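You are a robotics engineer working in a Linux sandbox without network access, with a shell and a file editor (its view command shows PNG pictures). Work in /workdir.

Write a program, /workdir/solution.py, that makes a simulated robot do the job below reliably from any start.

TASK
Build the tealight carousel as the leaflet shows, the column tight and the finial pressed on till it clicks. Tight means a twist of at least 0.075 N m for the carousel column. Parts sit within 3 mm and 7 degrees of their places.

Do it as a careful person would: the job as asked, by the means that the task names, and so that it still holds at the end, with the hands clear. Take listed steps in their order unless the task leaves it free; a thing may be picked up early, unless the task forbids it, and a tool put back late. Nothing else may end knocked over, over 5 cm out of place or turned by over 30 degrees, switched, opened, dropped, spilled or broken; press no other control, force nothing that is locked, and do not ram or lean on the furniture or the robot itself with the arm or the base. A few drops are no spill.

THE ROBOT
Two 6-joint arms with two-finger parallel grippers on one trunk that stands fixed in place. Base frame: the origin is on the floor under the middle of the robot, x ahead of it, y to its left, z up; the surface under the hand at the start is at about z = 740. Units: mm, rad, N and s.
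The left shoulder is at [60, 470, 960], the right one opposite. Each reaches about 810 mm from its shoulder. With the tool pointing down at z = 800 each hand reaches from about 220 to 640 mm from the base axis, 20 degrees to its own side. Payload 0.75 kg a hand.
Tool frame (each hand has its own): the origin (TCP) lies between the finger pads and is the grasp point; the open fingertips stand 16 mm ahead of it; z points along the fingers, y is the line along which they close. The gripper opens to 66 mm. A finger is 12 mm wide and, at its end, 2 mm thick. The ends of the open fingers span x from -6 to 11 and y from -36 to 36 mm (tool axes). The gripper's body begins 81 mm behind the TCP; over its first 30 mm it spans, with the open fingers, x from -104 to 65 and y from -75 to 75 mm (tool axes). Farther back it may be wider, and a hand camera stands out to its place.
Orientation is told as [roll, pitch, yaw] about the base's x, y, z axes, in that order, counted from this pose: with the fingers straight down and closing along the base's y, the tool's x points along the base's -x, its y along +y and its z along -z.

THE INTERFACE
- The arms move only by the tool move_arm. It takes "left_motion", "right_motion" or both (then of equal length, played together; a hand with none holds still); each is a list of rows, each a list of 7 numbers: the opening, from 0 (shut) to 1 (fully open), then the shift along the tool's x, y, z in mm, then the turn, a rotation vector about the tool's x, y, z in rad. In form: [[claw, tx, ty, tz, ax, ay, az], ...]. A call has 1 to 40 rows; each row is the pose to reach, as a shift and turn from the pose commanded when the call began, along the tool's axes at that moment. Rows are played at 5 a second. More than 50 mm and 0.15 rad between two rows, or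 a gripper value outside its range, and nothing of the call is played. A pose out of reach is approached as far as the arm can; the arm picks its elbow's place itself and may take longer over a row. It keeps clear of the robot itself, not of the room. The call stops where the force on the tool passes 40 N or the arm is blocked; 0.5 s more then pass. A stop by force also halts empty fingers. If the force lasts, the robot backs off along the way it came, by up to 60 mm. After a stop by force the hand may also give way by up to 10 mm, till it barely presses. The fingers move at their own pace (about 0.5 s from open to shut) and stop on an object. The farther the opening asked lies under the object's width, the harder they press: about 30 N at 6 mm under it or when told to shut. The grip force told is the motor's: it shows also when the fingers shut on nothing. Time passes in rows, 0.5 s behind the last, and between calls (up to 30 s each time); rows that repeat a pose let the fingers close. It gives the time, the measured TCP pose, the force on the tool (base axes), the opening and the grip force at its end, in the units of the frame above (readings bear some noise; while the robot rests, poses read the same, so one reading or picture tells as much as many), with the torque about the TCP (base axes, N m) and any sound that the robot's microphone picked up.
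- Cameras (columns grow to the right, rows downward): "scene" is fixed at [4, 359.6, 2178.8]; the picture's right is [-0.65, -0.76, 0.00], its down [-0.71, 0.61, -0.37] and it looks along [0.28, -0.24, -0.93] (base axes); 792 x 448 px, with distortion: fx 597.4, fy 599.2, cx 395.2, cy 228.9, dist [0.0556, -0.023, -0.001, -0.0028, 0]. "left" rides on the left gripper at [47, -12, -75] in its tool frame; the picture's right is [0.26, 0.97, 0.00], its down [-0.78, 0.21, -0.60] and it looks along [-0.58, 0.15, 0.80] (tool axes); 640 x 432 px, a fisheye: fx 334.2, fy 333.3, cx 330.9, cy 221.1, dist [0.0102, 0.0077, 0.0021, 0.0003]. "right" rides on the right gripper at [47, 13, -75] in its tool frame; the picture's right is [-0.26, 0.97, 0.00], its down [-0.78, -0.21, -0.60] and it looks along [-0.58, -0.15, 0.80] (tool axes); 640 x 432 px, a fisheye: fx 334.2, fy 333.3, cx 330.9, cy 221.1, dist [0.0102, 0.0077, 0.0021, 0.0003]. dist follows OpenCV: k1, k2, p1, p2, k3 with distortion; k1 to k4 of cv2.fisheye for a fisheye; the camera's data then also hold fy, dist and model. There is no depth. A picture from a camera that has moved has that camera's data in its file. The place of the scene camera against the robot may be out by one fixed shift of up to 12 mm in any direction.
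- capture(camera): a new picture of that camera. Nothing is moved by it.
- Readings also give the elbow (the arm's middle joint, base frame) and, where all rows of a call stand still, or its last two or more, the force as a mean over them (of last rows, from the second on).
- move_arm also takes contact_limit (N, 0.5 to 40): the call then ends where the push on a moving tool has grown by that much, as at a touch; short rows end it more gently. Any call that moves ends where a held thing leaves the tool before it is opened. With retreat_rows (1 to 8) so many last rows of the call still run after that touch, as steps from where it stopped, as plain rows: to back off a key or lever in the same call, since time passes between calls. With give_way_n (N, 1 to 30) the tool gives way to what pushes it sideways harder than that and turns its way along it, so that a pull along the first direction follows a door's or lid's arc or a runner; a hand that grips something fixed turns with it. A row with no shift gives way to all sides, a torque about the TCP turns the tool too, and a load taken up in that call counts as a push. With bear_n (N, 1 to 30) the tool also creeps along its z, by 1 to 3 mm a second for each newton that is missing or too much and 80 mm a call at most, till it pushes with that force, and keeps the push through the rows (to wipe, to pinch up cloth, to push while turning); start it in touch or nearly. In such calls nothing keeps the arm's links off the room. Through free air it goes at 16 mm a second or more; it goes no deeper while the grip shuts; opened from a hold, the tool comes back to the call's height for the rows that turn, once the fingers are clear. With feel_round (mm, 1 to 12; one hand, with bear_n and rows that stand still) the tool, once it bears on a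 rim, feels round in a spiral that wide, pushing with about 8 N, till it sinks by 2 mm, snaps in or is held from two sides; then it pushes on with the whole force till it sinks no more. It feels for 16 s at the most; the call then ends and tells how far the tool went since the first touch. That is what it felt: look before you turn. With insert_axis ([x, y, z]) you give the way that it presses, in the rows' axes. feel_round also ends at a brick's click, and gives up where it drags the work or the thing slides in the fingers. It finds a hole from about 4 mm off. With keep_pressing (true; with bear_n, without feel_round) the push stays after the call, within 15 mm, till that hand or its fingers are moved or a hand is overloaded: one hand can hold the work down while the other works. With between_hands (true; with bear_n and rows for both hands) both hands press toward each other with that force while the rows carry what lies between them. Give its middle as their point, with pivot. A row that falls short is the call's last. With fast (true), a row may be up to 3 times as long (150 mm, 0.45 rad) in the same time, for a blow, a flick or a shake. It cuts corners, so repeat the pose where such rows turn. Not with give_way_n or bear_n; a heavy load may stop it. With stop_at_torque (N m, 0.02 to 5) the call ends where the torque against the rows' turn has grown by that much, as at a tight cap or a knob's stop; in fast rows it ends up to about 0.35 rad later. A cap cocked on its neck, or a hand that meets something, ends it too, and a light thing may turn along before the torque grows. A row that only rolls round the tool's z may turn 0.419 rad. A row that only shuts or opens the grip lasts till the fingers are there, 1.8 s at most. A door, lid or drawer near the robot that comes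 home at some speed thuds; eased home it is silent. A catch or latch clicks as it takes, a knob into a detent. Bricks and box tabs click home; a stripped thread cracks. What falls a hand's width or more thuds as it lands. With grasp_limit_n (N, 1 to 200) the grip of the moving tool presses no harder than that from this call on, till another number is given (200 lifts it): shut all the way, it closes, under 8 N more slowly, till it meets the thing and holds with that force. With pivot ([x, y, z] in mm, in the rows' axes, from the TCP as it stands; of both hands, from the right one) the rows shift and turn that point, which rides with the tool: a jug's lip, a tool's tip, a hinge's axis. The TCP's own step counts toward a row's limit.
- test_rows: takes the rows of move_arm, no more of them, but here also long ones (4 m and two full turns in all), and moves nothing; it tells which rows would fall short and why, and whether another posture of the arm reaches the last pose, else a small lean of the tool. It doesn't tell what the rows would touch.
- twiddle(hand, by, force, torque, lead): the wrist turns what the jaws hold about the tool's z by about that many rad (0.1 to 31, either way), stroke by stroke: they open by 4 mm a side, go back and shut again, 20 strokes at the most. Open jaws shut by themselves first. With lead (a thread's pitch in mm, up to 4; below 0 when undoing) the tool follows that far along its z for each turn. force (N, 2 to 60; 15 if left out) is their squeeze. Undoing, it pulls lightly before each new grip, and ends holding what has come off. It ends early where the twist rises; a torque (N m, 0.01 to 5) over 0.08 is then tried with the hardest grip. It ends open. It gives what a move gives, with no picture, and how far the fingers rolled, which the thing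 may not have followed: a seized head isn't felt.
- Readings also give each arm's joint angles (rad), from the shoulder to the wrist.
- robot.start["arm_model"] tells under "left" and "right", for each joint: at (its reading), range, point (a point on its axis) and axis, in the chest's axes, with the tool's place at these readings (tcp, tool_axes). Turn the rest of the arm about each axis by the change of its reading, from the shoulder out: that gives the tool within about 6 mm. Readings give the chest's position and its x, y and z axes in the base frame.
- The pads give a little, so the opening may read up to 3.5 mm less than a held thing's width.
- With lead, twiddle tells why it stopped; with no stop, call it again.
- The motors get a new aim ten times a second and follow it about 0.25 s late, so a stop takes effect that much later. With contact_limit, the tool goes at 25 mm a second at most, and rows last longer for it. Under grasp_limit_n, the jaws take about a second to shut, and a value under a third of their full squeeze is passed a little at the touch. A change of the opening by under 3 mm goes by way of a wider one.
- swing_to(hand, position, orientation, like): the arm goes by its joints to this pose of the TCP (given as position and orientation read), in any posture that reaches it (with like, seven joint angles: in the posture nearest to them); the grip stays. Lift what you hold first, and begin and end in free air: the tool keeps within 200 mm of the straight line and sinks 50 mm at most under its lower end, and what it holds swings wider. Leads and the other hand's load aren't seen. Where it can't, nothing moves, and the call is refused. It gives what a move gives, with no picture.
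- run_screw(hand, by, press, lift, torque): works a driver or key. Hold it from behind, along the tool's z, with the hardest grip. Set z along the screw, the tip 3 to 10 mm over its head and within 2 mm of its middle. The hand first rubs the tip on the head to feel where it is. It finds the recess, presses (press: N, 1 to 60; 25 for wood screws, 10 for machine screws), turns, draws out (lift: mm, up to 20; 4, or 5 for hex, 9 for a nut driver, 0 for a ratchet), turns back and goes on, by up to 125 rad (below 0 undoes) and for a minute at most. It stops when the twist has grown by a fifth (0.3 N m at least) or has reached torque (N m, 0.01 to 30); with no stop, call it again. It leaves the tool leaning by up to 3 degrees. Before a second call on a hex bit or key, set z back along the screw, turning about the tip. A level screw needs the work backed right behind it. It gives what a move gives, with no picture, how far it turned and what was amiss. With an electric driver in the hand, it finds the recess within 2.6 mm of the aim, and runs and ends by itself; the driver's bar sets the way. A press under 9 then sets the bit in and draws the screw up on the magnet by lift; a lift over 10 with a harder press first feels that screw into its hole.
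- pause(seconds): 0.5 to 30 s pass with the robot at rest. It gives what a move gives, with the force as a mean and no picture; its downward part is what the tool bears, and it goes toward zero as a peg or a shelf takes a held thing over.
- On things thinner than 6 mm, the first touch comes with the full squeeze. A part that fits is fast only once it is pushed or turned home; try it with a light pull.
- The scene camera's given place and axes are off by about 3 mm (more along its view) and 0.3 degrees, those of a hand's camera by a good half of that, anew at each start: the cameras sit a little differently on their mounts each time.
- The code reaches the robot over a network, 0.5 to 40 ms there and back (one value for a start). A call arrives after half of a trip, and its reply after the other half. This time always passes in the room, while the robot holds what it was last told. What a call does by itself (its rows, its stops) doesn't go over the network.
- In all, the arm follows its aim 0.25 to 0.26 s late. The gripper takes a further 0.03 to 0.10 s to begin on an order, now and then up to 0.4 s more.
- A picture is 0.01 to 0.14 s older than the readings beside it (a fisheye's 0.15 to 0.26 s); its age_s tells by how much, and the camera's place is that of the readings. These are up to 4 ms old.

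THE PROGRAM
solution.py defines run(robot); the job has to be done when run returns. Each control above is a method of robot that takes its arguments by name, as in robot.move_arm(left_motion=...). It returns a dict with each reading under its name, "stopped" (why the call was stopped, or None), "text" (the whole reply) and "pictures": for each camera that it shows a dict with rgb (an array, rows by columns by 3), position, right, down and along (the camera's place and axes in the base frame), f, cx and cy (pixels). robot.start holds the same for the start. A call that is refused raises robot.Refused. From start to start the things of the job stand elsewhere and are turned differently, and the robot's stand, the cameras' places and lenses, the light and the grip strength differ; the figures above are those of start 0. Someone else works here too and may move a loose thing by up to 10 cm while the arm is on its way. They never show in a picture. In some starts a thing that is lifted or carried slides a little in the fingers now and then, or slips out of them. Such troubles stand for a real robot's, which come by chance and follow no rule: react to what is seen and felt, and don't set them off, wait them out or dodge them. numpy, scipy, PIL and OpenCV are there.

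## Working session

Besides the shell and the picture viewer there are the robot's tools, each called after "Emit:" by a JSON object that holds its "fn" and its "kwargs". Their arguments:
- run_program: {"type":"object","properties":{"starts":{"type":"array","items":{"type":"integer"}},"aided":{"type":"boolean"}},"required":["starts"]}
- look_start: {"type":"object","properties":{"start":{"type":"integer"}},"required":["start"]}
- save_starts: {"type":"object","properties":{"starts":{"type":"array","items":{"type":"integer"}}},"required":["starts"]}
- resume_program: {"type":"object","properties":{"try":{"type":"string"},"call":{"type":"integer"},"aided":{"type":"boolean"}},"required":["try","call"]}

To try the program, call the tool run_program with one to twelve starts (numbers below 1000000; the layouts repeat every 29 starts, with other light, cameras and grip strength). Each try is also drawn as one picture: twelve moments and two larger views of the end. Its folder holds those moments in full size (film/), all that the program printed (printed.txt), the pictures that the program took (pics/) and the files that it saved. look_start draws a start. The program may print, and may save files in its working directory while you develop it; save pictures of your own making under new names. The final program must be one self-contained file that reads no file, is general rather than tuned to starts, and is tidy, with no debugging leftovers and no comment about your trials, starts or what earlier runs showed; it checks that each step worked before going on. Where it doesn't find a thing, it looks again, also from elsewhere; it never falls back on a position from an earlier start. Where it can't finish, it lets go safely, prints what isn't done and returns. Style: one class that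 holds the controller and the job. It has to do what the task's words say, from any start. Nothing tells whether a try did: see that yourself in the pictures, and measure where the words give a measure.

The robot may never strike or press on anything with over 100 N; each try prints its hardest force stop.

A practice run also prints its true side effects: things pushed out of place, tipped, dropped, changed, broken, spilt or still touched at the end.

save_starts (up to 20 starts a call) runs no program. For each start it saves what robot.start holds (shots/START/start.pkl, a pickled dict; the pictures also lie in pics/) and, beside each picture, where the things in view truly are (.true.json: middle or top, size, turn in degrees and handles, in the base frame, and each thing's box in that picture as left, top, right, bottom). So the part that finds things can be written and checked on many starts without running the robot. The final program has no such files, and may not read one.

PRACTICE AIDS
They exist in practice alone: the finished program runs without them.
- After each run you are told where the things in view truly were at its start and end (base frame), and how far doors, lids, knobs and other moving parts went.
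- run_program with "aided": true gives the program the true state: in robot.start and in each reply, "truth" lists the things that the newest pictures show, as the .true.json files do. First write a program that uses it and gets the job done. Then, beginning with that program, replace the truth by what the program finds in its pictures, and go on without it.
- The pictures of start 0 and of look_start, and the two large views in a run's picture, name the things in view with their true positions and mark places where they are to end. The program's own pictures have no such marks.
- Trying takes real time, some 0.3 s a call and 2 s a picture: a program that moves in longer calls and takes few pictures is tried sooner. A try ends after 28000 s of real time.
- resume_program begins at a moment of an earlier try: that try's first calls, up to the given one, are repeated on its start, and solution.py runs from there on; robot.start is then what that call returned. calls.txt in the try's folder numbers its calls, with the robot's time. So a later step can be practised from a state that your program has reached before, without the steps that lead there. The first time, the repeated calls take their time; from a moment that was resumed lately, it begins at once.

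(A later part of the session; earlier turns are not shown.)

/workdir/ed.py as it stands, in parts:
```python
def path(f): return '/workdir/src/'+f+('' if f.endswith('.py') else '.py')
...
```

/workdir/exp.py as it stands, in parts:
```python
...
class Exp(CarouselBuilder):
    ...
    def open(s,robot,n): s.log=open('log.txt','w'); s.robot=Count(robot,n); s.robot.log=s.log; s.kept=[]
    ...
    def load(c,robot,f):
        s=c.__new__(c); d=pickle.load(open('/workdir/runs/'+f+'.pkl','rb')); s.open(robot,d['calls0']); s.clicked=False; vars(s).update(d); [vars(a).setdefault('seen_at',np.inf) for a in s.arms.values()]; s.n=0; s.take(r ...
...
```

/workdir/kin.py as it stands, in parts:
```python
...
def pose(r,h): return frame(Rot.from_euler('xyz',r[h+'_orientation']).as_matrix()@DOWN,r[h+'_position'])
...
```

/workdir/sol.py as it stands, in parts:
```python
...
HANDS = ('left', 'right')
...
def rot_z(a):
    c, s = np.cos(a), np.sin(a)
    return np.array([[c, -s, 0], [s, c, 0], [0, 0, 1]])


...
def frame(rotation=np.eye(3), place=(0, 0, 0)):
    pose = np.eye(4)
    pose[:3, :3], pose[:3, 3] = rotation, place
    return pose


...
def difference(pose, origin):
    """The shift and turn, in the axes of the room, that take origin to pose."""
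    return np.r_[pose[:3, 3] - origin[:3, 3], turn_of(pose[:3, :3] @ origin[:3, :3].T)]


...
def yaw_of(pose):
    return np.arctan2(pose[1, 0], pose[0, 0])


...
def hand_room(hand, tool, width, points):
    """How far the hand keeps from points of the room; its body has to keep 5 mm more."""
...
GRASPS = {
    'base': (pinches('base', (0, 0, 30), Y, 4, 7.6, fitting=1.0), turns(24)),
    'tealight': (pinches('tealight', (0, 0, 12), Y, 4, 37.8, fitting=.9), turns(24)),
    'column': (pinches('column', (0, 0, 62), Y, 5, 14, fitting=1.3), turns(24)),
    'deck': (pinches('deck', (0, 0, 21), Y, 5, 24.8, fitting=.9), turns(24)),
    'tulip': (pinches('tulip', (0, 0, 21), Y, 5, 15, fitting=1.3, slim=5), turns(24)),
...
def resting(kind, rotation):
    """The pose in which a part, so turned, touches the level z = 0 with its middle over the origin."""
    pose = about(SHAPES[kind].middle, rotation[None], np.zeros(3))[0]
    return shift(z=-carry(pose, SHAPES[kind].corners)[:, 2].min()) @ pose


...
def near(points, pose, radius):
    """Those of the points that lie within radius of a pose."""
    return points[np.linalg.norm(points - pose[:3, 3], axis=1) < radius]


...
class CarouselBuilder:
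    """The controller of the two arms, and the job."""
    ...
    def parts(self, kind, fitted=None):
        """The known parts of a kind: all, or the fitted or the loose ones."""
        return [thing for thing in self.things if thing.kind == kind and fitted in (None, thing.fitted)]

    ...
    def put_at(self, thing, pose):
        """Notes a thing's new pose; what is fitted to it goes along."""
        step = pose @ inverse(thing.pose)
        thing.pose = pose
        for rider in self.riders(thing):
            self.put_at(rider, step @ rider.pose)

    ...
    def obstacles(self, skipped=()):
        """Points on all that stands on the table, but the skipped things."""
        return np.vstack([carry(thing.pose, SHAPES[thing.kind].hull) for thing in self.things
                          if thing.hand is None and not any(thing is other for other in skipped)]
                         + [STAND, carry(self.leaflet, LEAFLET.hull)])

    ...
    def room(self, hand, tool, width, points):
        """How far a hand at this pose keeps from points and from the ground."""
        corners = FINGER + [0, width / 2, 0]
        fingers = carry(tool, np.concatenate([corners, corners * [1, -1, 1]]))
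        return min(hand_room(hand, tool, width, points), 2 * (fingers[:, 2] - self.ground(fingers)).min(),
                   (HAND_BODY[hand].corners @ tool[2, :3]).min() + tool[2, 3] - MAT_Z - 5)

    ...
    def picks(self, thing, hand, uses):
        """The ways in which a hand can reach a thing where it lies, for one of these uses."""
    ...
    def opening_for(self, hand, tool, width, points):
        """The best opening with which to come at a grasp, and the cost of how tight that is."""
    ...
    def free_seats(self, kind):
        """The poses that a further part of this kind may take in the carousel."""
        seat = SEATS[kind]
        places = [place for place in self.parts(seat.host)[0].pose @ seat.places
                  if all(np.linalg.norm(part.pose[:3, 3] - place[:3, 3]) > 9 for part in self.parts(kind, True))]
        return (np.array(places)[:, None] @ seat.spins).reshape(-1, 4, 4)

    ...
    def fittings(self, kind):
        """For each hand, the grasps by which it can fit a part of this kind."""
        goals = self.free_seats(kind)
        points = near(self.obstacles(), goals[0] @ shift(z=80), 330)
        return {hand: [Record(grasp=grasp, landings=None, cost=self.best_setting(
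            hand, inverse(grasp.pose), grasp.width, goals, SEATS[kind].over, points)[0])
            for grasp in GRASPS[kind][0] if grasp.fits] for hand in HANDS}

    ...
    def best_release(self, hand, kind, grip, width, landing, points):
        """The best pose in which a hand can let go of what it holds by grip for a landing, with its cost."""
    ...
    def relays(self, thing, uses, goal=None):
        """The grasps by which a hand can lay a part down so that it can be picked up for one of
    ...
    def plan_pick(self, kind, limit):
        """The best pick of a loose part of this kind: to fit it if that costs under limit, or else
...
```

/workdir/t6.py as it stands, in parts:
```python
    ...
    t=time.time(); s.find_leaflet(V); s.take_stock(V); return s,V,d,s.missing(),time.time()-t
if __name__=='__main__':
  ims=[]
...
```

```bash
cd /workdir && cp solution.py good_044.py; sed -n 150,333p src/d_plan.py
```

```text
            room = self.room(hand, tools[i], width + 6, points)
            if costs[i] + tightness(room) < best[0]:
                room = min(room, self.room(hand, tools[i] @ shift(z=-20), width + 6, points),
                           self.room(hand, shift(z=over) @ tools[i], width, points))
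            if costs[i] + tightness(room) < best[0]:
                eye, sight = carry(tools[i], [MOUNT[hand][:3, 3], TIP])
                share = np.clip((points - eye) @ (sight - eye) / ((sight - eye) @ (sight - eye)), 0, .8)
                hidden = np.linalg.norm(eye + share[:, None] * (sight - eye) - points, axis=1).min(initial=99) < 7
                best = min(best, (costs[i] + tightness(room) + 2 * hidden, goals[i]), key=lambda option: option[0])
        return best

    def best_pick(self, things, uses, limit=70.0):
        """The cheapest grasp of any of the things. uses holds, for each hand and grasp that is
        of use, what is done with it and what that costs. None if all cost more than limit."""
        options = [pick for thing in things for hand in HANDS for pick in self.picks(thing, hand, uses[hand])]
        points, best = {id(thing): near(self.obstacles([thing]), thing.pose, 330) for thing in things}, None
        for pick in sorted(options, key=lambda option: option.cost):
            if pick.cost + 1 >= limit:
                break
            tight, pick.opening = self.opening_for(pick.hand, pick.thing.pose @ pick.held_at, pick.grasp.width,
                                                   points[id(pick.thing)])
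            pick.cost += tight
            if pick.cost < limit:
                best, limit = pick, pick.cost
        return best

    def free_seats(self, kind):
        """The poses that a further part of this kind may take in the carousel."""
        seat = SEATS[kind]
        places = [place for place in self.parts(seat.host)[0].pose @ seat.places
                  if all(np.linalg.norm(part.pose[:3, 3] - place[:3, 3]) > 9 for part in self.parts(kind, True))]
        return (np.array(places)[:, None] @ seat.spins).reshape(-1, 4, 4)

    def seat_costs(self, kind, hand):
        """How awkward it is at best for a hand to reach each of the free seats of a kind."""
        goals = self.free_seats(kind)
        costs = np.min([self.reach_costs(hand, goals @ grasp.pose, [40 * UP])[1]
                        for grasp in GRASPS[kind][0] if grasp.fits], 0)
        spins = len(SEATS[kind].spins)
        return costs.reshape(-1, spins).min(1).repeat(spins).clip(0, 8)

    def best_seat(self, hand, kind, grip, width, points):
        """The free seat that a hand should fill, with its cost; it leaves the other hand those that suit it."""
        theirs = self.seat_costs(kind, OTHER[hand]) * any(
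            SIDE[hand] * thing.pose[1, 3] < 0 for thing in self.parts(kind, False) if not thing.hand)
        return self.best_setting(hand, grip, width, self.free_seats(kind), SEATS[kind].over, points,
                                 theirs.max() - theirs)

    def fittings(self, kind):
        """For each hand, the grasps by which it can fit a part of this kind."""
        goals = self.free_seats(kind)
        points = near(self.obstacles(), goals[0] @ shift(z=80), 330)
        return {hand: [Record(grasp=grasp, landings=None, cost=self.best_setting(
            hand, inverse(grasp.pose), grasp.width, goals, SEATS[kind].over, points)[0])
            for grasp in GRASPS[kind][0] if grasp.fits] for hand in HANDS}

    def pick_costs(self, poses, uses, points):
        """What it would cost to pick a part up from each of these poses, alike but for their turn."""
        options = [(np.full(len(poses), np.inf), None, None)]
        for hand, use in ((hand, use) for hand in HANDS for use in uses[hand] if use.cost < 40):
            tools = poses @ use.grasp.pose
            if tools[0, 2, 2] < -.45:
                cost = self.reach_costs(hand, tools, [-use.grasp.approach * tools[:, :3, 2]])[1]
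                options.append((cost + use.cost + use.grasp.cost + 2 * (1 + tools[0, 2, 2])
                                + self.opening_for(hand, tools[0], use.grasp.width, NOTHING)[0], hand, use.grasp))
        costs = np.array([option[0] for option in options])
        for i, best in enumerate(costs.argmin(0)):
            if best:
                _, hand, grasp = options[best]
                costs[:, i] += tightness(hand_room(hand, poses[i] @ grasp.pose, grasp.width + 14, points))
        return costs.min(0)

    def landings(self, thing, goal=None):
        """For each way in which a part may rest: poses on roomy spots of the mat in which it may
        be laid down so, and what they cost later. goal is where the base has yet to be slid."""
        bases = [base.pose[:2, 3] for base in self.parts('base')] or [self.mat]
        way = np.linspace(bases[0], bases[0] if goal is None else goal, 8)
        taken = cKDTree(np.unique(self.obstacles([thing])[:, :2] // 3, axis=0) * 3 + 1.5)
        spots = self.mat + np.mgrid[-150:151:15, -360:361:15].reshape(2, -1).T
        cells, found = (spots - self.mat) // 45 @ [100, 1], []
        for rank, rests in enumerate(RESTS[thing.kind][:3]):
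            corners = carry(rests[0], SHAPES[thing.kind].skin)[:, :2]
            outline = np.array([corners[(corners @ side[:2]).argmax()] for side in ring(1, 0, 12)] + [(0, 0)])
            points = spots[:, None, None] + outline @ YAWS[:, :2, :2].transpose(0, 2, 1)
            gap = np.linalg.norm(points - way[-1], axis=-1).min(-1)
            room = np.min([taken.query(points)[0].min(-1), cKDTree(way).query(points)[0].min(-1) - 92,
                           gap - KEEP_OFF.get(thing.kind, 0),
                           2 * (MAT_HALF - np.abs(points - self.mat)).min((-1, -2))], axis=0)
            costs = np.where(room > 8, 16 * np.exp(-room / 9), np.inf)
            costs += np.clip(CROWDED[thing.kind] - gap, 0, None) / 15 + 10 * rank
            order = np.argsort(np.minimum(costs, 40).mean(1))
            best = [i for i in order[np.unique(cells[order], return_index=True)[1]] if costs[i].min() < np.inf]
            if best:
                found.append(Record(rests=rests, later=costs[best].ravel(),
                                    poses=np.vstack([shift(*spots[i], MAT_Z) @ YAWS for i in best])))
        if not found:
            raise Trouble(f'there is no room for the {thing.kind}')
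        return found

    def best_release(self, hand, kind, grip, width, landing, points):
        """The best pose in which a hand can let go of what it holds by grip for a landing, with its cost."""
        options = []
        for rest in landing.rests:
            tool = landing.poses[0] @ rest @ inverse(grip)
            for fall in FALLS if tool[2, 2] < -.05 else ():
                if self.room(hand, shift(z=fall) @ tool, width + 14, NOTHING) > 4:
                    drop = (fall + carry(rest, SHAPES[kind].middle)[2]) / 8 if kind == 'vane' else 2 * fall
                    options.append((drop + 3 * (1 + tool[2, 2]), shift(z=fall) @ rest))
                    break
        if not options:
            return np.inf, None
        cost, release = min(options, key=lambda option: option[0])
        more, goal = self.best_setting(hand, grip, width, landing.poses @ release, 10, points, landing.later)
        return cost + more, goal

    def relays(self, thing, uses, goal=None):
        """The grasps by which a hand can lay a part down so that it can be picked up for one of
        these uses, at once or after it has been laid down once more."""
        kind, landings, points = thing.kind, self.landings(thing, goal), self.obstacles([thing])
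        laid = {hand: [] for hand in HANDS}
        for landing in landings:
            later = self.pick_costs(landing.poses @ landing.rests[0],
                                    {hand: uses[hand] + laid[hand] for hand in HANDS}, points)
            if kind != 'vane' and is_level(landing.rests[0]):
                later = later.reshape(-1, len(YAWS)).min(1).repeat(len(YAWS))
            landing.later = later + landing.later - landing.later.min()
            for hand, grasp in product(HANDS, GRASPS[kind][0]) if landing.later.min() < np.inf else ():
                cost = self.best_release(hand, kind, inverse(grasp.held), grasp.width, landing, points)[0]
                laid[hand].append(Record(grasp=grasp, landings=landings, cost=RELAY_COST + cost))
        return laid

    def plan_pick(self, kind, limit):
        """The best pick of a loose part of this kind: to fit it if that costs under limit, or else
        to lay it down better; None if there is none. A part that the growing carousel would cover goes first."""
        uses, middle = self.fittings(kind), self.parts('base')[0].pose[:2, 3]

        def gap(thing):
            return np.linalg.norm(carry(thing.pose, SHAPES[kind].hull)[:, :2] - middle, axis=1).min()

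        loose = sorted(self.parts(kind, False), key=gap)
        for things in ([thing for thing in loose[:1] if gap(thing) < CROWDED[kind]], loose):
            pick = self.best_pick(things, uses, limit)
            for thing in things if not pick else ():
                laid = self.relays(thing, uses)
                pick = self.best_pick([thing], {hand: uses[hand] + laid[hand] for hand in HANDS},
                                      pick.cost if pick else limit + 54) or pick
                if pick and pick.cost < 30:
                    break
            if pick:
                return pick
        return None

    def clearing_pick(self, thing, goal):
        """The best pick to lay a thing down clear of the way that the base takes to goal."""
        uses = [Record(grasp=grasp, cost=0.0) for grasp in GRASPS[thing.kind][0] if grasp.fits]
        return self.best_pick([thing], self.relays(thing, dict.fromkeys(HANDS, uses), goal))

    def base_goal(self, base):
        """Where the base should stand for both hands to reach over it and one of them straight
        down on the column; with the things that are in its way there."""
        spots = np.array([(self.mat[0] + x, y) for x in range(-102, 1, 6) for y in range(-90, 91, 6)]
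                         + [base.pose[:2, 3]])
        over = np.array([frame(DOWN, [x, y, MAT_Z + BASE_TOP + 105]) for x, y in spots])
        reach = {hand: np.min([self.reach_costs(hand, over @ spin, [-35 * UP])[1] for spin in turns(6)], 0)
                 for hand in HANDS}
        farthest = np.max([np.linalg.norm(spots - SHOULDER[hand][:2], axis=1) for hand in HANDS], 0)
        costs = (np.minimum(*reach.values()) + np.square((farthest - 555).clip(0) / 16)
                 + (self.mat[0] - 84 - spots[:, 0]).clip(0) / 20
                 + np.linalg.norm(spots - base.pose[:2, 3], axis=1).clip(0, 10) / 10)
        ways = spots - base.pose[:2, 3]
        blocks = []
        for thing in self.things:
            if thing is not base and not thing.fitted:
                points = carry(thing.pose, SHAPES[thing.kind].hull[::8])[:, :2] - base.pose[:2, 3]
                along = np.clip(ways @ points.T / ((ways * ways).sum(1)[:, None] + 1e-9), 0, 1)
                room = np.linalg.norm(points - along[..., None] * ways[:, None], axis=2).min(1) - 90
                hit = room < min(7, np.linalg.norm(points, axis=1).min() - 91)
                hit |= np.linalg.norm(points - ways[:, None], axis=2).min(1) < KEEP_OFF.get(thing.kind, 0)
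                costs += np.where(hit, {'vane': 8, **{kind: np.inf for kind, _, _ in RACKS}}.get(thing.kind, 3), 0)
                blocks.append((thing, hit))
        best = costs.argmin()
        if costs[best] == np.inf:
            raise Trouble('there is no room for the base')
        return spots[best], [thing for thing, hit in blocks if hit[best]]
```

View /workdir/runs/044_start2005/film.png

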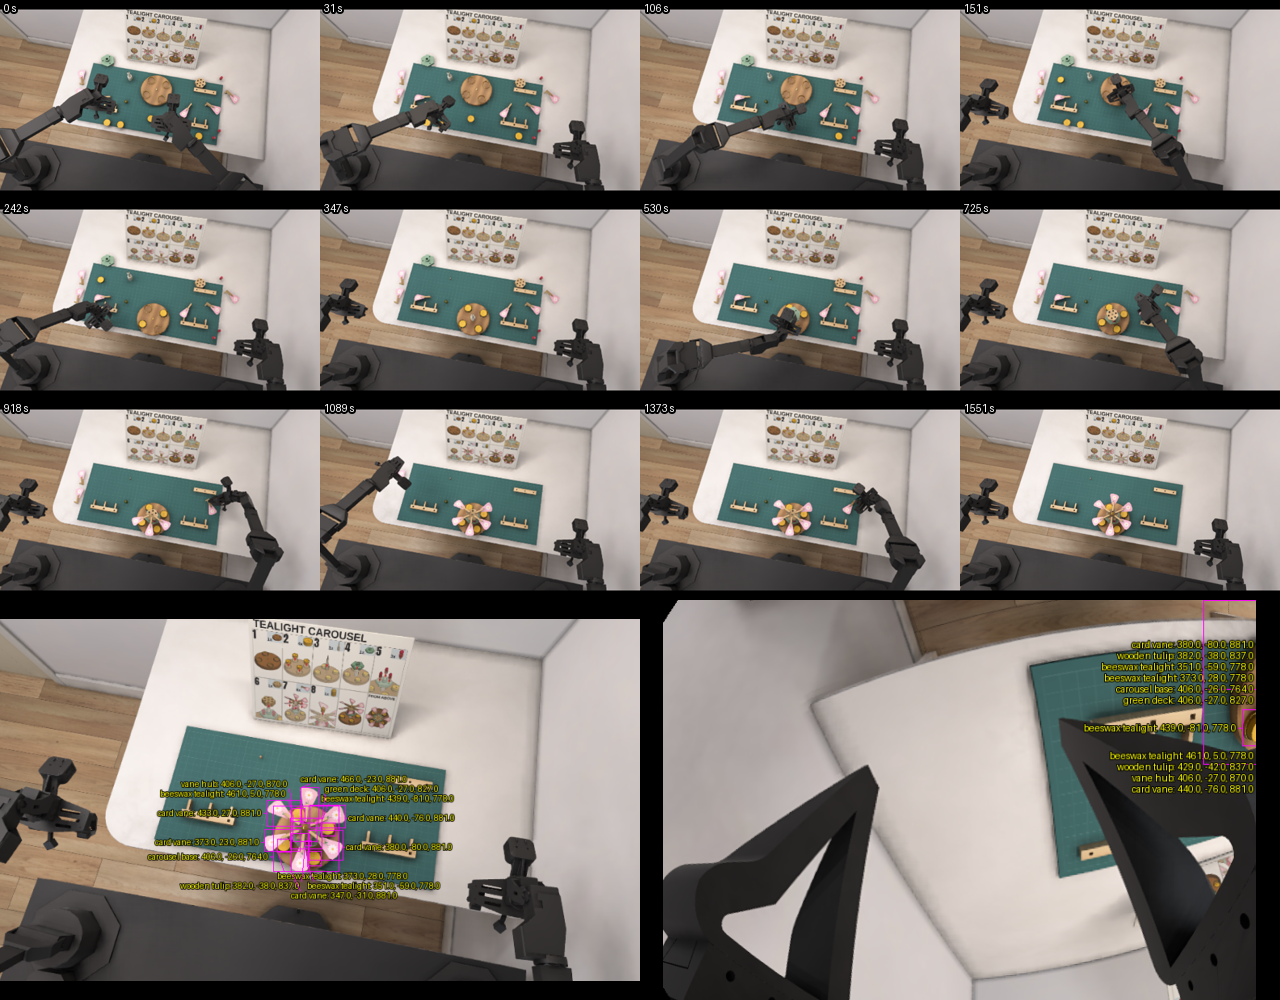

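```bash
cd /workdir && ls runs/044_start2005/pics | tail -5; awk '$2>1020 && $2<1400' runs/044_start2005/calls.txt | grep -v move_arm | awk '{printf "%s:%s:%s ", $1,$2,substr($4,1,3)}'; echo; ls runs/044_start2005/film; cat runs/044_start2005/printed.txt
```

```text
960_right.png
964_left.json
964_left.png
967_right.json
967_right.png
676:1023.2:cap 678:1030.6:cap 689:1042.4:cap 692:1051.3:cap 696:1055.5:cap 708:1068.2:cap 710:1088.7:cap 712:1092.6:cap 714:1111.9:cap 716:1116.4:cap 718:1137.8:cap 720:1142.2:cap 722:1161.9:cap 724:1166.4:cap 726:1191.9:cap 734:1201.1:cap 741:1213.3:cap 743:1217.0:cap 745:1233.9:cap 756:1245.8:cap 764:1266.0:cap 766:1270.2:cap 768:1286.0:cap 779:1298.3:cap 787:1317.6:cap 790:1326.3:cap 793:1354.2:cap 805:1367.4:cap 812:1381.4:cap 814:1384.0:cap 
00_0s.png
01_31s.png
02_106s.png
03_151s.png
04_242s.png
05_347s.png
06_530s.png
07_725s.png
08_918s.png
09_1089s.png
10_1373s.png
11_1551s.png
Trying again: no vane can be grasped.
Trying again: no vane can be grasped.
Trying again: no vane can be grasped.
Trying again: no vane can be grasped.
The carousel is built.
```

```bash
cd /workdir && python3 - <<'E'
import glob,cv2,numpy as np,os,json
fs=sorted(glob.glob('runs/044_start2005/pics/*.png'),key=lambda f:int(os.path.basename(f).split('_')[0]))
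print(len(fs),[os.path.basename(f)[:-4] for f in fs[-42:]])
print(json.load(open(fs[-20][:-3]+'json')))
E
```

```text
150 ['761_left', '763_left', '766_left', '768_left', '770_left', '772_left', '774_left', '777_left', '779_left', '781_left', '789_left', '796_left', '798_left', '801_left', '812_left', '820_left', '822_left', '824_left', '835_left', '844_left', '847_left', '850_right', '862_right', '870_right', '872_right', '874_right', '885_right', '893_right', '895_right', '897_right', '907_right', '909_right', '913_right', '926_right', '929_left', '941_left', '943_left', '946_left', '955_left', '960_right', '964_left', '967_right']
{'position': [561.1, -89.9, 818.0], 'right': [-0.7448, 0.6036, 0.2847], 'down': [0.2125, -0.1899, 0.9585], 'along': [0.6326, 0.7744, 0.0131], 'f': 334.2, 'cx': 330.9, 'cy': 221.1, 'fy': 333.3, 'dist': [0.0102, 0.0077, 0.0021, 0.0003], 'model': 'fisheye', 'age_s': 0.182}
```

```bash
cd /workdir && python3 - <<'E'
import cv2,numpy as np
ims=[]
for n in ['763_left','766_left','768_left','779_left','781_left','789_left','796_left','801_left','820_left','824_left','844_left','850_right']:
    im=cv2.imread(f'runs/044_start2005/pics/{n}.png'); im=cv2.resize(im[0:360,100:540],(440,360)); cv2.putText(im,n,(3,14),0,.5,(0,255,255)); ims.append(im)
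cv2.imwrite('v/a.png',np.vstack([np.hstack(ims[i:i+4]) for i in range(0,12,4)]))
E
```

```text
(no output)
```

View /workdir/v/a.png

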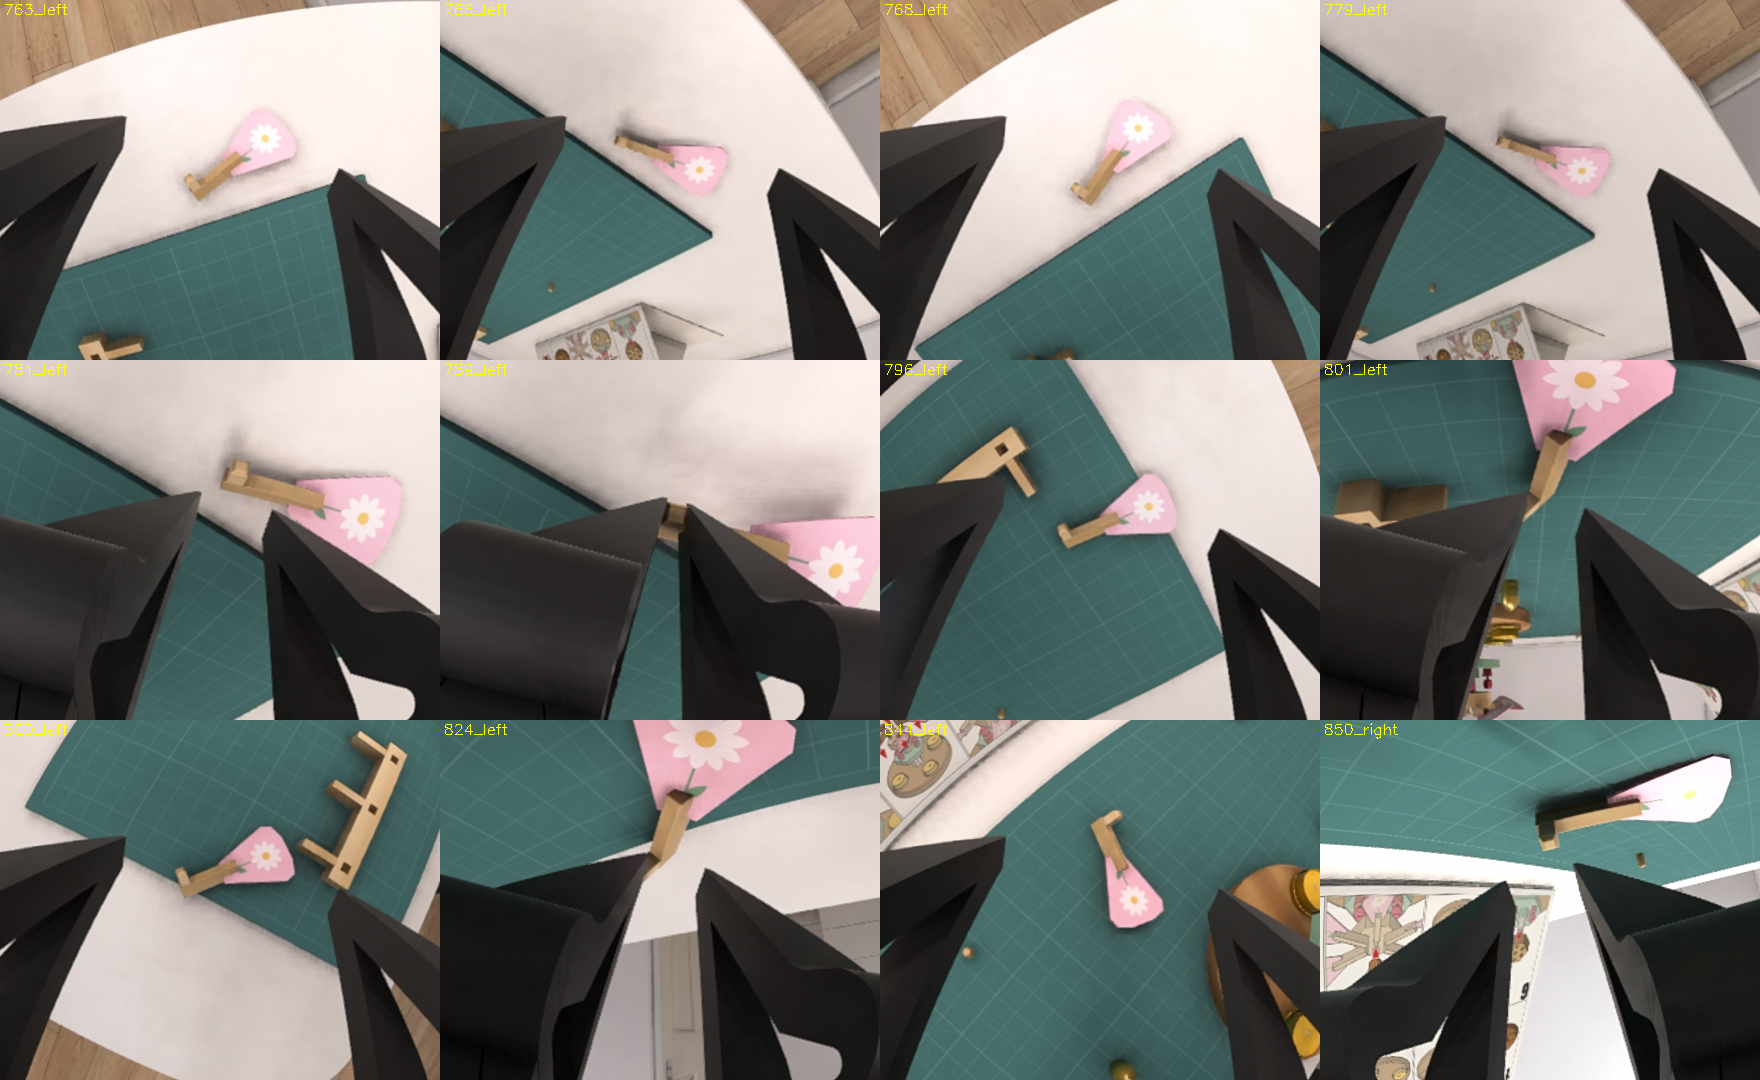

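```bash
cd /workdir && grep "PICK vane\|find vane\|lay down\|MARK.*vane" runs/041_start1019/log.txt | cut -c1-130; grep -n "MOST_ATTEMPTS\|MOST_STEPS\|RELAY_COST\|^FALLS\|^CROWDED" src/*.py | cut -c1-150; sed -n 60,135p src/b4_reach.py; sed -n 105,150p src/d_plan.py
```

```text
46/123s  find vane 2 0.81 [492. 244. 761.] [ -1.   6. 102.] [o2]
59/143s  lay down
540/797s MARK m13 ['vane'] try 0
540/797s PICK vane right lean 12 w7 cost 3.8 open 21 [ 530. -216.  763.] roll 6 
571/838s MARK m14 ['vane'] try 0
571/838s PICK vane left lean 12 w7 cost 4.3 open 21 [492. 244. 761.] roll -1 
600/878s MARK m15 ['vane'] try 0
600/878s PICK vane right lean 24 w7 cost 5.8 open 21 [ 548. -301.  761.] roll -31 
630/920s MARK m16 ['vane'] try 0
630/920s PICK vane right lean 61 w14 cost 18.1 open 28 [ 644. -404.  753.] roll -32 relay
642/966s  lay down
651/981s  find vane 2 0.87 [ 572. -303.  761.] [ -33.   12. -150.] [o139]
651/981s MARK m17 ['vane'] try 1
651/981s PICK vane right lean 12 w7 cost 5.3 open 21 [ 572. -303.  761.] roll -33 
687/1028s MARK m18 ['vane'] try 0
687/1028s PICK vane left lean 180 w7 cost 36.1 open 21 [429. 425. 752.] roll 139 relay
702/1080s  lay down
713/1104s  find vane 2 0.86 [562. 356. 761.] [ -29.   12. -155.] [o154]
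713/1104s MARK m19 ['vane'] try 1
713/1104s PICK vane left lean 24 w7 cost 6.2 open 21 [562. 356. 761.] roll -29 
746/1150s MARK m20 ['vane'] try 0
746/1150s PICK vane left lean 180 w7 cost 40.3 open 21 [543. 426. 752.] roll 139 relay
763/1189s  lay down
772/1213s  find vane 2 0.82 [558. 326. 761.] [-32.  11. -36.] [o169]
772/1213s MARK m21 ['vane'] try 1
772/1213s PICK vane left lean 24 w7 cost 10.1 open 21 [558. 326. 761.] roll -32 
src/b4_reach.py:22:RELAY_COST = 6.0
src/b4_reach.py:130:MOST_ATTEMPTS, MOST_STEPS = 10, 90
src/b4_reach.py:133:CROWDED = {**{kind: 90 for kind in KIT}, 'vane': 190}
src/d_plan.py:278:                laid[hand].append(Record(grasp=grasp, landings=landings, cost=RELAY_COST + cost))
src/f_job.py:34:        for _ in range(MOST_STEPS):
src/f_job.py:43:            if attempt == MOST_ATTEMPTS:
        rotation = np.c_[np.cross(y, z), y, z]
        pose = frame(rotation, centre + z * depth - rotation @ TIP)
        local = carry(inverse(pose), shape.skin)
        if finger_room(local, width) > -.6 and depth_inside(HAND_BODY['left'], local).max() < -8:
            between = local[(np.abs(local[:, 0]) < 20) & (np.abs(local[:, 1]) < width / 2 + 8), 2]
            end_on = np.exp(-((lean - CAMERA_LEAN) / .35) ** 2)
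            found.append(Record(pose=pose, held=pose, width=width, least=width - 4, fits=abs(lean) < fitting,
                                cost=cost + slim * end_on, approach=max(APPROACH, TIP[2] + 14 - between.min())))
    return found


def bar_pinches(x, roll):
    """The grasps across a vane's bar at x that close at the angle roll to its narrow way. A
    slight roll does not last: the vane turns in the fingers till they hold its flats."""
    closing = rot_x(roll) @ Y
    found = pinches('vane', (x, 0, 6.4), closing, 2.5, np.abs(closing) @ [0, 6.7, 12.8], rot_x(roll) @ UP,
                    cost=3 * abs(np.sin(2 * roll)))
    for grasp in found:
        grasp.least = 3.0
        if abs(closing[1]) > .6:
            grasp.held = shift(z=6.4) @ frame(rot_x(-wrap(roll, np.pi))) @ shift(z=-6.4) @ grasp.pose
    return found


X, Y = np.eye(3)[:2]
# For each kind: its grasps, and the turns about its axis that give further ones.
GRASPS = {
    'base': (pinches('base', (0, 0, 30), Y, 4, 7.6, fitting=1.0), turns(24)),
    'tealight': (pinches('tealight', (0, 0, 12), Y, 4, 37.8, fitting=.9), turns(24)),
    'column': (pinches('column', (0, 0, 62), Y, 5, 14, fitting=1.3), turns(24)),
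    'deck': (pinches('deck', (0, 0, 21), Y, 5, 24.8, fitting=.9), turns(24)),
    'tulip': (pinches('tulip', (0, 0, 21), Y, 5, 15, fitting=1.3, slim=5), turns(24)),
    'hub': (pinches('hub', (0, 0, 13), X, 6, 53.9, fitting=.9)
            + pinches('hub', (0, 0, 7), X, -10, 53.9, fitting=.9, cost=6), turns(6)),
    'finial': (pinches('finial', (0, 0, 19), Y, 3, 16.8, fitting=1.3, slim=3), turns(24)),
    'vane': (pinches('vane', (10, 0, 8), Y, 4.5, 6.7, fitting=.7)
             + pinches('vane', (10, 0, 8), -Y, 4.5, 6.7, fitting=.7, slim=2)
             + pinches('vane', (0, 0, -8), X, 3.5, 6.8, UP) + pinches('vane', (0, 0, -8), -X, 3.5, 6.8, UP)
             + [grasp for x, roll in ((18, 30), (18, 60), (18, 90), (25, 110), (25, 120), (18, 150))
                for side in (0, 180) for grasp in bar_pinches(x, np.radians(roll + side))], turns(1)),
}


# The grasp from straight above on two flats of the column's foot, to screw it on.
SPANNER = Record(pose=frame(DOWN, [0, 0, 48]), width=25.0, least=21.0, approach=APPROACH)
# The turn of one stroke, and the twist to reach in N m: twice what is asked, as it is read roughly.
STROKE, TWIST = 1.5 * np.pi, .15
# Where a part that has come down on the rim of its opening is tried next.
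SPIRAL = np.vstack([np.zeros(3), ring(1, 0, 3), ring(1.7, 0, 3, np.pi)])


def seats(host, places, entry, point=0, slack=2.3, force=4, spins=24, over=0, clicks=False):
    """A kind's places on its host. The part comes from over mm above its place, and its point
    meets the host entry mm above it. It is pressed with force, and is in when it lacks slack
    at most, or when it clicks."""
    return Record(host=host, places=np.array(places), spins=turns(spins), entry=entry, over=max(over, entry),
                  point=(0, 0, point), slack=slack, force=force, clicks=clicks)


SEATS = {
    'tealight': seats('base', [shift(*centre) for centre in RINGS], 5, slack=2.9),
    'column': seats('base', [shift(z=BASE_TOP)], 11, slack=8),
    'deck': seats('column', [shift(z=DECK_SEAT)], SHAFT_TOP - DECK_SEAT, over=PIN_TOP - DECK_SEAT),
    'tulip': seats('deck', [shift(*(centre - 9 * UP)) for centre in DECK_HOLES], 9),
    'hub': seats('column', [shift(z=SHAFT_TOP)], PIN_TOP - SHAFT_TOP),
    'vane': seats('hub', turns(6) @ shift(*HUB_HOLES[0]), 14, point=-14, spins=1),
    'finial': seats('column', [shift(z=SHAFT_TOP + 20)], 10, force=20, clicks=True),
}
ROTORS = ('deck', 'hub')
MOST_TILT = .115
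MOST_ATTEMPTS, MOST_STEPS = 10, 90
# How near to the carousel's axis a loose part must not lie, and how near it is hard to get at later.
KEEP_OFF = {'vane': 115, 'finial': 170}
CROWDED = {**{kind: 90 for kind in KIT}, 'vane': 190}


        q, costs = postures(hand, tools, zeros)
        for way in ways:
            moved = tools.copy()
            moved[:, :3, 3] += way
            further, cost = postures(hand, moved, zeros)
            costs = np.where(np.abs(further - q).max(1) < 1, np.maximum(costs, .5 * cost), np.inf)
        return q, costs

    def picks(self, thing, hand, uses):
        """The ways in which a hand can reach a thing where it lies, for one of these uses."""
        found, spins = [], GRASPS[thing.kind][1]
        for use in uses:
            tools = thing.pose @ spins @ use.grasp.pose
            if use.cost < np.inf and tools[:, 2, 2].min() < -.45:
                costs = self.reach_costs(hand, tools, [-use.grasp.approach * tools[:, :3, 2], 30 * UP])[1]
                costs += use.cost + use.grasp.cost + 2 * (1 + tools[:, 2, 2])
                costs += 3 * sum(pick.hand == hand and pick.grasp is use.grasp for pick in self.setbacks)
                found += [Record(thing=thing, hand=hand, use=use, grasp=use.grasp, cost=costs[i],
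                                 held_at=spins[i] @ use.grasp.pose)
                          for i in np.flatnonzero((costs < np.inf) & (tools[:, 2, 2] < -.45))]
        return found

    def opening_for(self, hand, tool, width, points):
        """The best opening with which to come at a grasp, and the cost of how tight that is."""
        options = []
        shut = self.room(hand, tool, width, points)
        for gap in (7, 4.5, 2.5) if shut > -1 else ():
            opening = min(width + 2 * gap, FULL_OPENING)
            room = min(shut, *(self.room(hand, tool @ shift(z=-back), opening, points) + back / 20
                               for back in (0, 18, 40)))
            options.append((tightness(room) + tightness(gap) / 2, opening))
            if room > gap:
                break
        return min(options, default=(np.inf, FULL_OPENING))

    def best_setting(self, hand, grip, width, goals, over, points, later=0.0):
        """Of the poses goals, which cost so much later, the one in which a hand can best put what
        it holds by grip, coming down from over mm above; with its cost."""
        tools = goals @ inverse(grip)
        costs = self.reach_costs(hand, tools, [(over + 20) * UP, -25 * tools[:, :3, 2]])[1]
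        costs += 2 * (1 + tools[:, 2, 2]) + later
        best = (np.inf, None)
        for i in np.argsort(costs)[:30]:
            if costs[i] + .3 >= best[0]:
                break
            room = self.room(hand, tools[i], width + 6, points)
```

```bash
cd /workdir && cat > t23.py <<'E'
import sys; sys.path.insert(0,'/workdir')
from t6 import *
import copy,time
def load(f):
    s=CarouselBuilder.__new__(CarouselBuilder); vars(s).update(pickle.load(open('/workdir/runs/'+f+'.pkl','rb'))); s.setbacks=[]; return s
def roll(t): return np.degrees(np.arctan2(t.pose[2,1],t.pose[2,2]))
def chain(s,most=12):
    out=[]
    for attempt in range(most):
        pick=s.plan_pick('vane',16+8*attempt)
        if not pick: out.append('-'); continue
        t=pick.thing; s.setbacks.append(pick)
        if not pick.use.landings: return out+['FIT %s %.0f'%(pick.hand[0],pick.cost)]
        grip=inverse(pick.grasp.held); pts=s.obstacles([t]); L=pick.use.landings
        as_held=Record(rests=[resting('vane',t.pose[:3,:3])],poses=L[0].poses,later=min(np.min(l.later) for l in L)+45)
        o=[s.best_release(pick.hand,'vane',grip,pick.grasp.width,l,pts) for l in L+[as_held]]
        i=int(np.argmin([x[0] for x in o])); g=o[i][1]
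        if g is None: return out+['nowhere']
        l=(L+[as_held])[i]; j=np.argmin([np.linalg.norm(difference(p@r,g)*[1,1,0,50,50,50]) for p in l.poses for r in l.rests])
        t.pose=l.poses[j//len(l.rests)]@l.rests[0]
        out.append('%s%.0f>%d(%.0f,%.0f;%.0f)'%(pick.hand[0],pick.cost,i,*t.pose[:2,3],roll(t)))
    return out+['FAILED']
if __name__=='__main__':
  for a in range(0,360,int(sys.argv[2])):
    s=load(sys.argv[1]); hub=s.parts('hub')[0]; s.put_at(hub,hub.pose@frame(rot_z(np.radians(a))))
    u=s.fittings('vane'); t0=time.time()
    print('seat %4.0f'%np.degrees(yaw_of(s.free_seats('vane')[0])),*['%s %.0f'%(h[0],min(x.cost for x in u[h])) for h in HANDS],*chain(s),'%.0fs'%(time.time()-t0),flush=True)
E
python3 t23.py 041_start1019/m20 30
```

```text
seat    1 l 8 r 6 l40>1(564,338;-87) l22>0(504,339;-32) FIT l 10 31s
seat   31 l inf r 6 l54>2(409,150;165) l56>2(409,150;165) l56>2(409,150;165) l57>2(409,150;165) l58>2(409,150;165) l58>2(409,150;165) l59>2(409,150;165) l59>2(409,150;165) l59>2(409,150;165) l60>2(409,150;165) l60>2(409,150;165) l61>2(409,150;165) FAILED 173s
seat   61 l 4 r 5 l36>1(572,342;-87) l19>0(580,292;-32) FIT l 6 34s
seat   91 l 3 r 6 l35>1(572,342;-87) l18>0(580,292;-32) FIT l 5 35s
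seat  121 l 3 r 6 l35>1(572,342;-87) l17>0(580,322;-32) FIT l 5 36s
seat  151 l 3 r 4 l35>1(572,342;-87) l18>0(580,292;-32) FIT l 5 36s
seat -179 l 4 r 3 l36>1(572,342;-87) l18>0(580,292;-32) FIT l 6 40s
seat -149 l inf r 3 l52>2(409,150;165) l54>2(409,150;165) l54>2(409,150;165) l55>2(409,150;165) l56>2(409,150;165) l56>2(409,150;165) l57>2(409,150;165) l57>2(409,150;165) l57>2(409,150;165) l58>2(409,150;165) l58>2(409,150;165) l59>2(409,150;165) FAILED 151s
seat -119 l 10 r 3 l42>1(564,338;-87) l24>0(504,339;-32) FIT l 11 28s
Still running in the background as job /tmp/bash_jobs.1000/eac18566211c (pid 6811).
```

```bash
cd /workdir && kill -- -$(cat /tmp/bash_jobs.1000/eac18566211c/pid) 2>/dev/null; sed -n 1,60p src/b4_reach.py | grep -v "^$" | cut -c1-125; grep -n "^RESTS" -B22 -A8 src/b4_reach.py | cut -d- -f2- | cut -c1-125 | tail -50; grep -n "def reach_costs" -A4 src/d_plan.py;  grep -n "def room" -A10 src/d_plan.py
```

```text
# ------------------------------------------------------------- grasps and room
TIP = np.array([3.9, 0.0, 16.0])
HAND_BODY = {h: make_shape([
    (box((-32, 20), (-79, 79), (-102, -71)), ANY),
    (np.vstack([box((34, 67), (-12.5 * s - 16, -12.5 * s + 16), (-98, -64)),
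                box((15,), (-10, 10), (-125, -105))]), ANY),
    (np.vstack([box((-104, -60), (-33, 33), (-83,)), box((-128, -40), (-33, 33), (-110, -147))]), ANY),
    (box((-48, 26), (-40, 40), (-235, -100)), ANY)], spacing=8) for h, s in SIDE.items()}
ARM_RADIUS = 45.0
APPROACH = 45.0
PARKED = {h: frame(DOWN, [290, 450 * s, 1000]) for h, s in SIDE.items()}
SHOULDER_STEP = np.eye(6)[1]
SIDE_STEPS = np.array([[.07, -.02, 0, 0, 0, 0], [-.07, -.02, 0, 0, 0, 0],
                       [0, 0, -.15, 0, 0, 0], [0, -.12, .15, 0, 0, 0]])
# The joint angles within which the arms work well.
EASY_LOW = np.array([-1.9, -1.4, .5, -2.4, .22, -2.8])
EASY_HIGH = np.array([1.9, 1.17, 2.8, 2.4, 2.1, 2.8])
# Points on the front of the robot's own stand.
STAND = np.array([(x, y, 848) for x in range(108, 190, 20) for y in range(-560, 561, 14)])
RELAY_COST = 6.0
CAMERA_LEAN = .44
def turns(count):
    """So many poses, evenly turned about z."""
    return np.array([frame(rot_z(2 * np.pi * k / count)) for k in range(count)])
def hand_parts(hand, tool, width):
    """The shapes of a hand, each with its pose."""
    return ([(FINGERS[side], tool @ shift(y=side * width / 2)) for side in (1, -1)]
            + [(HAND_BODY[hand], tool)])
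def finger_room(points, width):
    """How far points, in the tool's frame, keep from the fingers at this opening."""
    folded = np.array([points[:, 0], np.abs(points[:, 1]) - width / 2, points[:, 2]]).T
    return -depth_inside(FINGERS[1], folded).max(initial=-99)
def hand_room(hand, tool, width, points):
    """How far the hand keeps from points of the room; its body has to keep 5 mm more."""
    x, y, z = local = tool[:3, :3].T @ points.T - (tool[:3, 3] @ tool[:3, :3])[:, None]
    by_fingers = (np.abs(x) < 60) & (np.abs(y) < width / 2 + 60) & (np.abs(z + 15) < 65)
    by_body = (np.abs(x + 30) < 130) & (np.abs(y) < 110) & (np.abs(z + 150) < 120)
    return min(finger_room(local[:, by_fingers].T, width),
               -depth_inside(HAND_BODY[hand], local[:, by_body].T).max(initial=-99) - 5)
def pinches(kind, centre, closing, depth, width, downward=(0, 0, -1), fitting=0.0, cost=0.0, slim=0.0):
    """The grasps that close along one axis of a part, from all round that axis, with the
    fingertips reaching depth past centre. Those within the angle fitting of downward can
    put the part in its place. slim is the cost of seeing it end-on, which hides how far it slides."""
    shape, found = SHAPES[kind], []
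    for lean in np.radians(np.arange(-180, 180, 12)):
        y = unit(closing)
        z = turn_by(y * lean) @ unit(downward)
        rotation = np.c_[np.cross(y, z), y, z]
}
ROTORS = ('deck', 'hub')
MOST_TILT = .115
MOST_ATTEMPTS, MOST_STEPS = 10, 90
# How near to the carousel's axis a loose part must not lie, and how near it is hard to get at later.
KEEP_OFF = {'vane': 115, 'finial': 170}
CROWDED = {**{kind: 90 for kind in KIT}, 'vane': 190}


def resting(kind, rotation):
    """The pose in which a part, so turned, touches the level z = 0 with its middle over the origin."""
    pose = about(SHAPES[kind].middle, rotation[None], np.zeros(3))[0]
    return shift(z=-carry(pose, SHAPES[kind].corners)[:, 2].min()) @ pose


def lying(kind, *angles):
    """The resting poses of a part for pairs of roll and pitch, in degrees."""
    return [resting(kind, orientations([roll], [pitch], [0])[0]) for roll, pitch in angles]


# The poses in which a part may come to rest, the most useful first, each with those from which it
# tips into that pose. A vane lies on its blade, on a side or on its back.
149:RESTS = {kind: [lying(kind, (0, 0))] for kind in KIT}
150:RESTS.update({kind: [lying(kind, (0, 0)), lying(kind, (0, pitch))]
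              for kind, pitch in (('tulip', 88), ('finial', 90), ('column', 90))})
32, 11.3), (-43, 4), (-15, 3), (0, 3), (12, 8), (-36, 36), (-36, 48), (-36, 60)),
                 lying('vane', (-87, -13), (-103, -13), (-117, -13)), lying('vane', (165, 0), (180, 0)),
                 lying('vane', (138, 0)), lying('vane', (93, -13))]
YAWS, FALLS = turns(12), (0, 7, 14, 21, 28)
NOTHING = np.zeros((0, 3))


def near(points, pose, radius):
    """Those of the points that lie within radius of a pose."""
100:    def reach_costs(self, hand, tools, ways):
101-        """Joint angles for true tool poses, and how awkward they are there and ways further."""
102-        arm = self.arms[hand]
103-        zeros = arm.errors[:6]
104-        tools = shift(*-arm.errors[16:19]) @ tools
32:    def room(self, hand, tool, width, points):
33-        """How far a hand at this pose keeps from points and from the ground."""
34-        corners = FINGER + [0, width / 2, 0]
35-        fingers = carry(tool, np.concatenate([corners, corners * [1, -1, 1]]))
36-        return min(hand_room(hand, tool, width, points), 2 * (fingers[:, 2] - self.ground(fingers)).min(),
37-                   (HAND_BODY[hand].corners @ tool[2, :3]).min() + tool[2, 3] - MAT_Z - 5)
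38-
39-    def way_to(self, hand, goal):
40-        """Joint readings that lead to goal over what is in the way, as low as is safe."""
41-        arm, points = self.arms[hand], np.vstack([self.obstacles(), self.arm_points(OTHER[hand])])
42-        tree = cKDTree(points)
--
46:        def room_at(q):
47-            tool, joints = self.tool(hand, q), arm_chain(hand, q)[1]
48-            carried = carry(tool, load)
49-            return tool[:3, 3], min(
50-                self.room(hand, tool, width, points), carried[:, 2].min(initial=1e4) - MAT_Z,
51-                tree.query(carried, distance_upper_bound=40)[0].min(initial=40),
52-                tree.query(np.linspace(joints[2], joints[4], 12), distance_upper_bound=90)[0].min() - ARM_RADIUS)
53-
54-        def exits(q):
55-            return ([(lift, [q - lift * SHOULDER_STEP]) for lift in (0, .06, .12, .2, .3, .45)]
56-                    + [(.5, [q + step, q + step - .3 * SHOULDER_STEP]) for step in SIDE_STEPS])
```

```bash
cd /workdir && cat > t24.py <<'E'
from t23 import *
s=load('041_start1019/m20'); hub=s.parts('hub')[0]; s.put_at(hub,hub.pose@frame(rot_z(np.radians(30))))
print(chain(s,1)); t=s.parts('vane',False)[0]; print(t.pose[:3,3].round(),np.degrees(yaw_of(t.pose)).round())
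u=s.fittings('vane'); laid=s.relays(t,u)
G=GRASPS['vane'][0]; gi={id(g):i for i,g in enumerate(G)}
for l in laid['right'][0].landings: i=l.later.argmin(); print('landing roll %.0f'%np.degrees(np.arctan2(l.rests[0][2,1],l.rests[0][2,2])),len(l.rests),'later %.1f'%l.later.min(),l.poses[i][:2,3],'%.0f'%np.degrees(yaw_of(l.poses[i])),(l.later<np.inf).sum())
for h in HANDS:
    print(h,'uses',sorted((round(x.cost),gi[id(x.grasp)]) for x in laid[h] if x.cost<np.inf)[:12])
    P=sorted(s.picks(t,h,u[h]+laid[h]),key=lambda p:p.cost)[:6]; pts=near(s.obstacles([t]),t.pose,330)
    for p in P: print('   ',gi[id(p.grasp)],'use %.1f cost %.1f'%(p.use.cost,p.cost),'tight %.1f'%s.opening_for(h,t.pose@p.held_at,p.grasp.width,pts)[0],'room %.1f'%s.room(h,t.pose@p.held_at,p.grasp.width,pts),'hand_room %.1f'%hand_room(h,t.pose@p.held_at,p.grasp.width+14,pts))
E
python3 t24.py
```

```text
['l54>2(409,150;165)', 'FAILED']
[409. 150. 761.] 120.0
landing roll -32 8 later 7.3 [ 539.41 -234.65] 60 189
landing roll -87 3 later 19.0 [ 539.41 -309.65] 60 330
landing roll 165 2 later 31.5 [ 539.41 -324.65] 150 281
left uses [(45, 118), (45, 129), (45, 136), (45, 180), (46, 99), (46, 100), (46, 128), (46, 164), (46, 225), (47, 46), (47, 162), (47, 163)]
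    46 use 47.0 cost 49.3 tight inf room -5.5 hand_room 0.2
    47 use 47.8 cost 49.4 tight 922.5 room 1.2 hand_room 1.2
    70 use 47.6 cost 49.5 tight inf room -46.0 hand_room -12.9
    69 use 48.8 cost 50.0 tight inf room -9.5 hand_room 0.8
    48 use 50.7 cost 51.6 tight 640.3 room -0.5 hand_room -0.5
    68 use 53.1 cost 53.8 tight 640.3 room 1.2 hand_room 1.2
right uses [(15, 14), (15, 107), (16, 12), (16, 13), (16, 15), (16, 28), (16, 29), (16, 74), (16, 83), (16, 84), (16, 85), (16, 93)]
    46 use 28.1 cost 32.7 tight inf room -5.5 hand_room 0.2
    47 use 28.8 cost 33.0 tight 922.5 room 1.2 hand_room 1.2
    70 use 28.5 cost 33.0 tight inf room -46.0 hand_room -12.9
    69 use 29.1 cost 33.2 tight inf room -9.5 hand_room 0.8
    68 use 30.0 cost 36.0 tight 640.3 room 1.2 hand_room 1.2
    69 use 41.1 cost 45.2 tight inf room -9.5 hand_room 0.8
```

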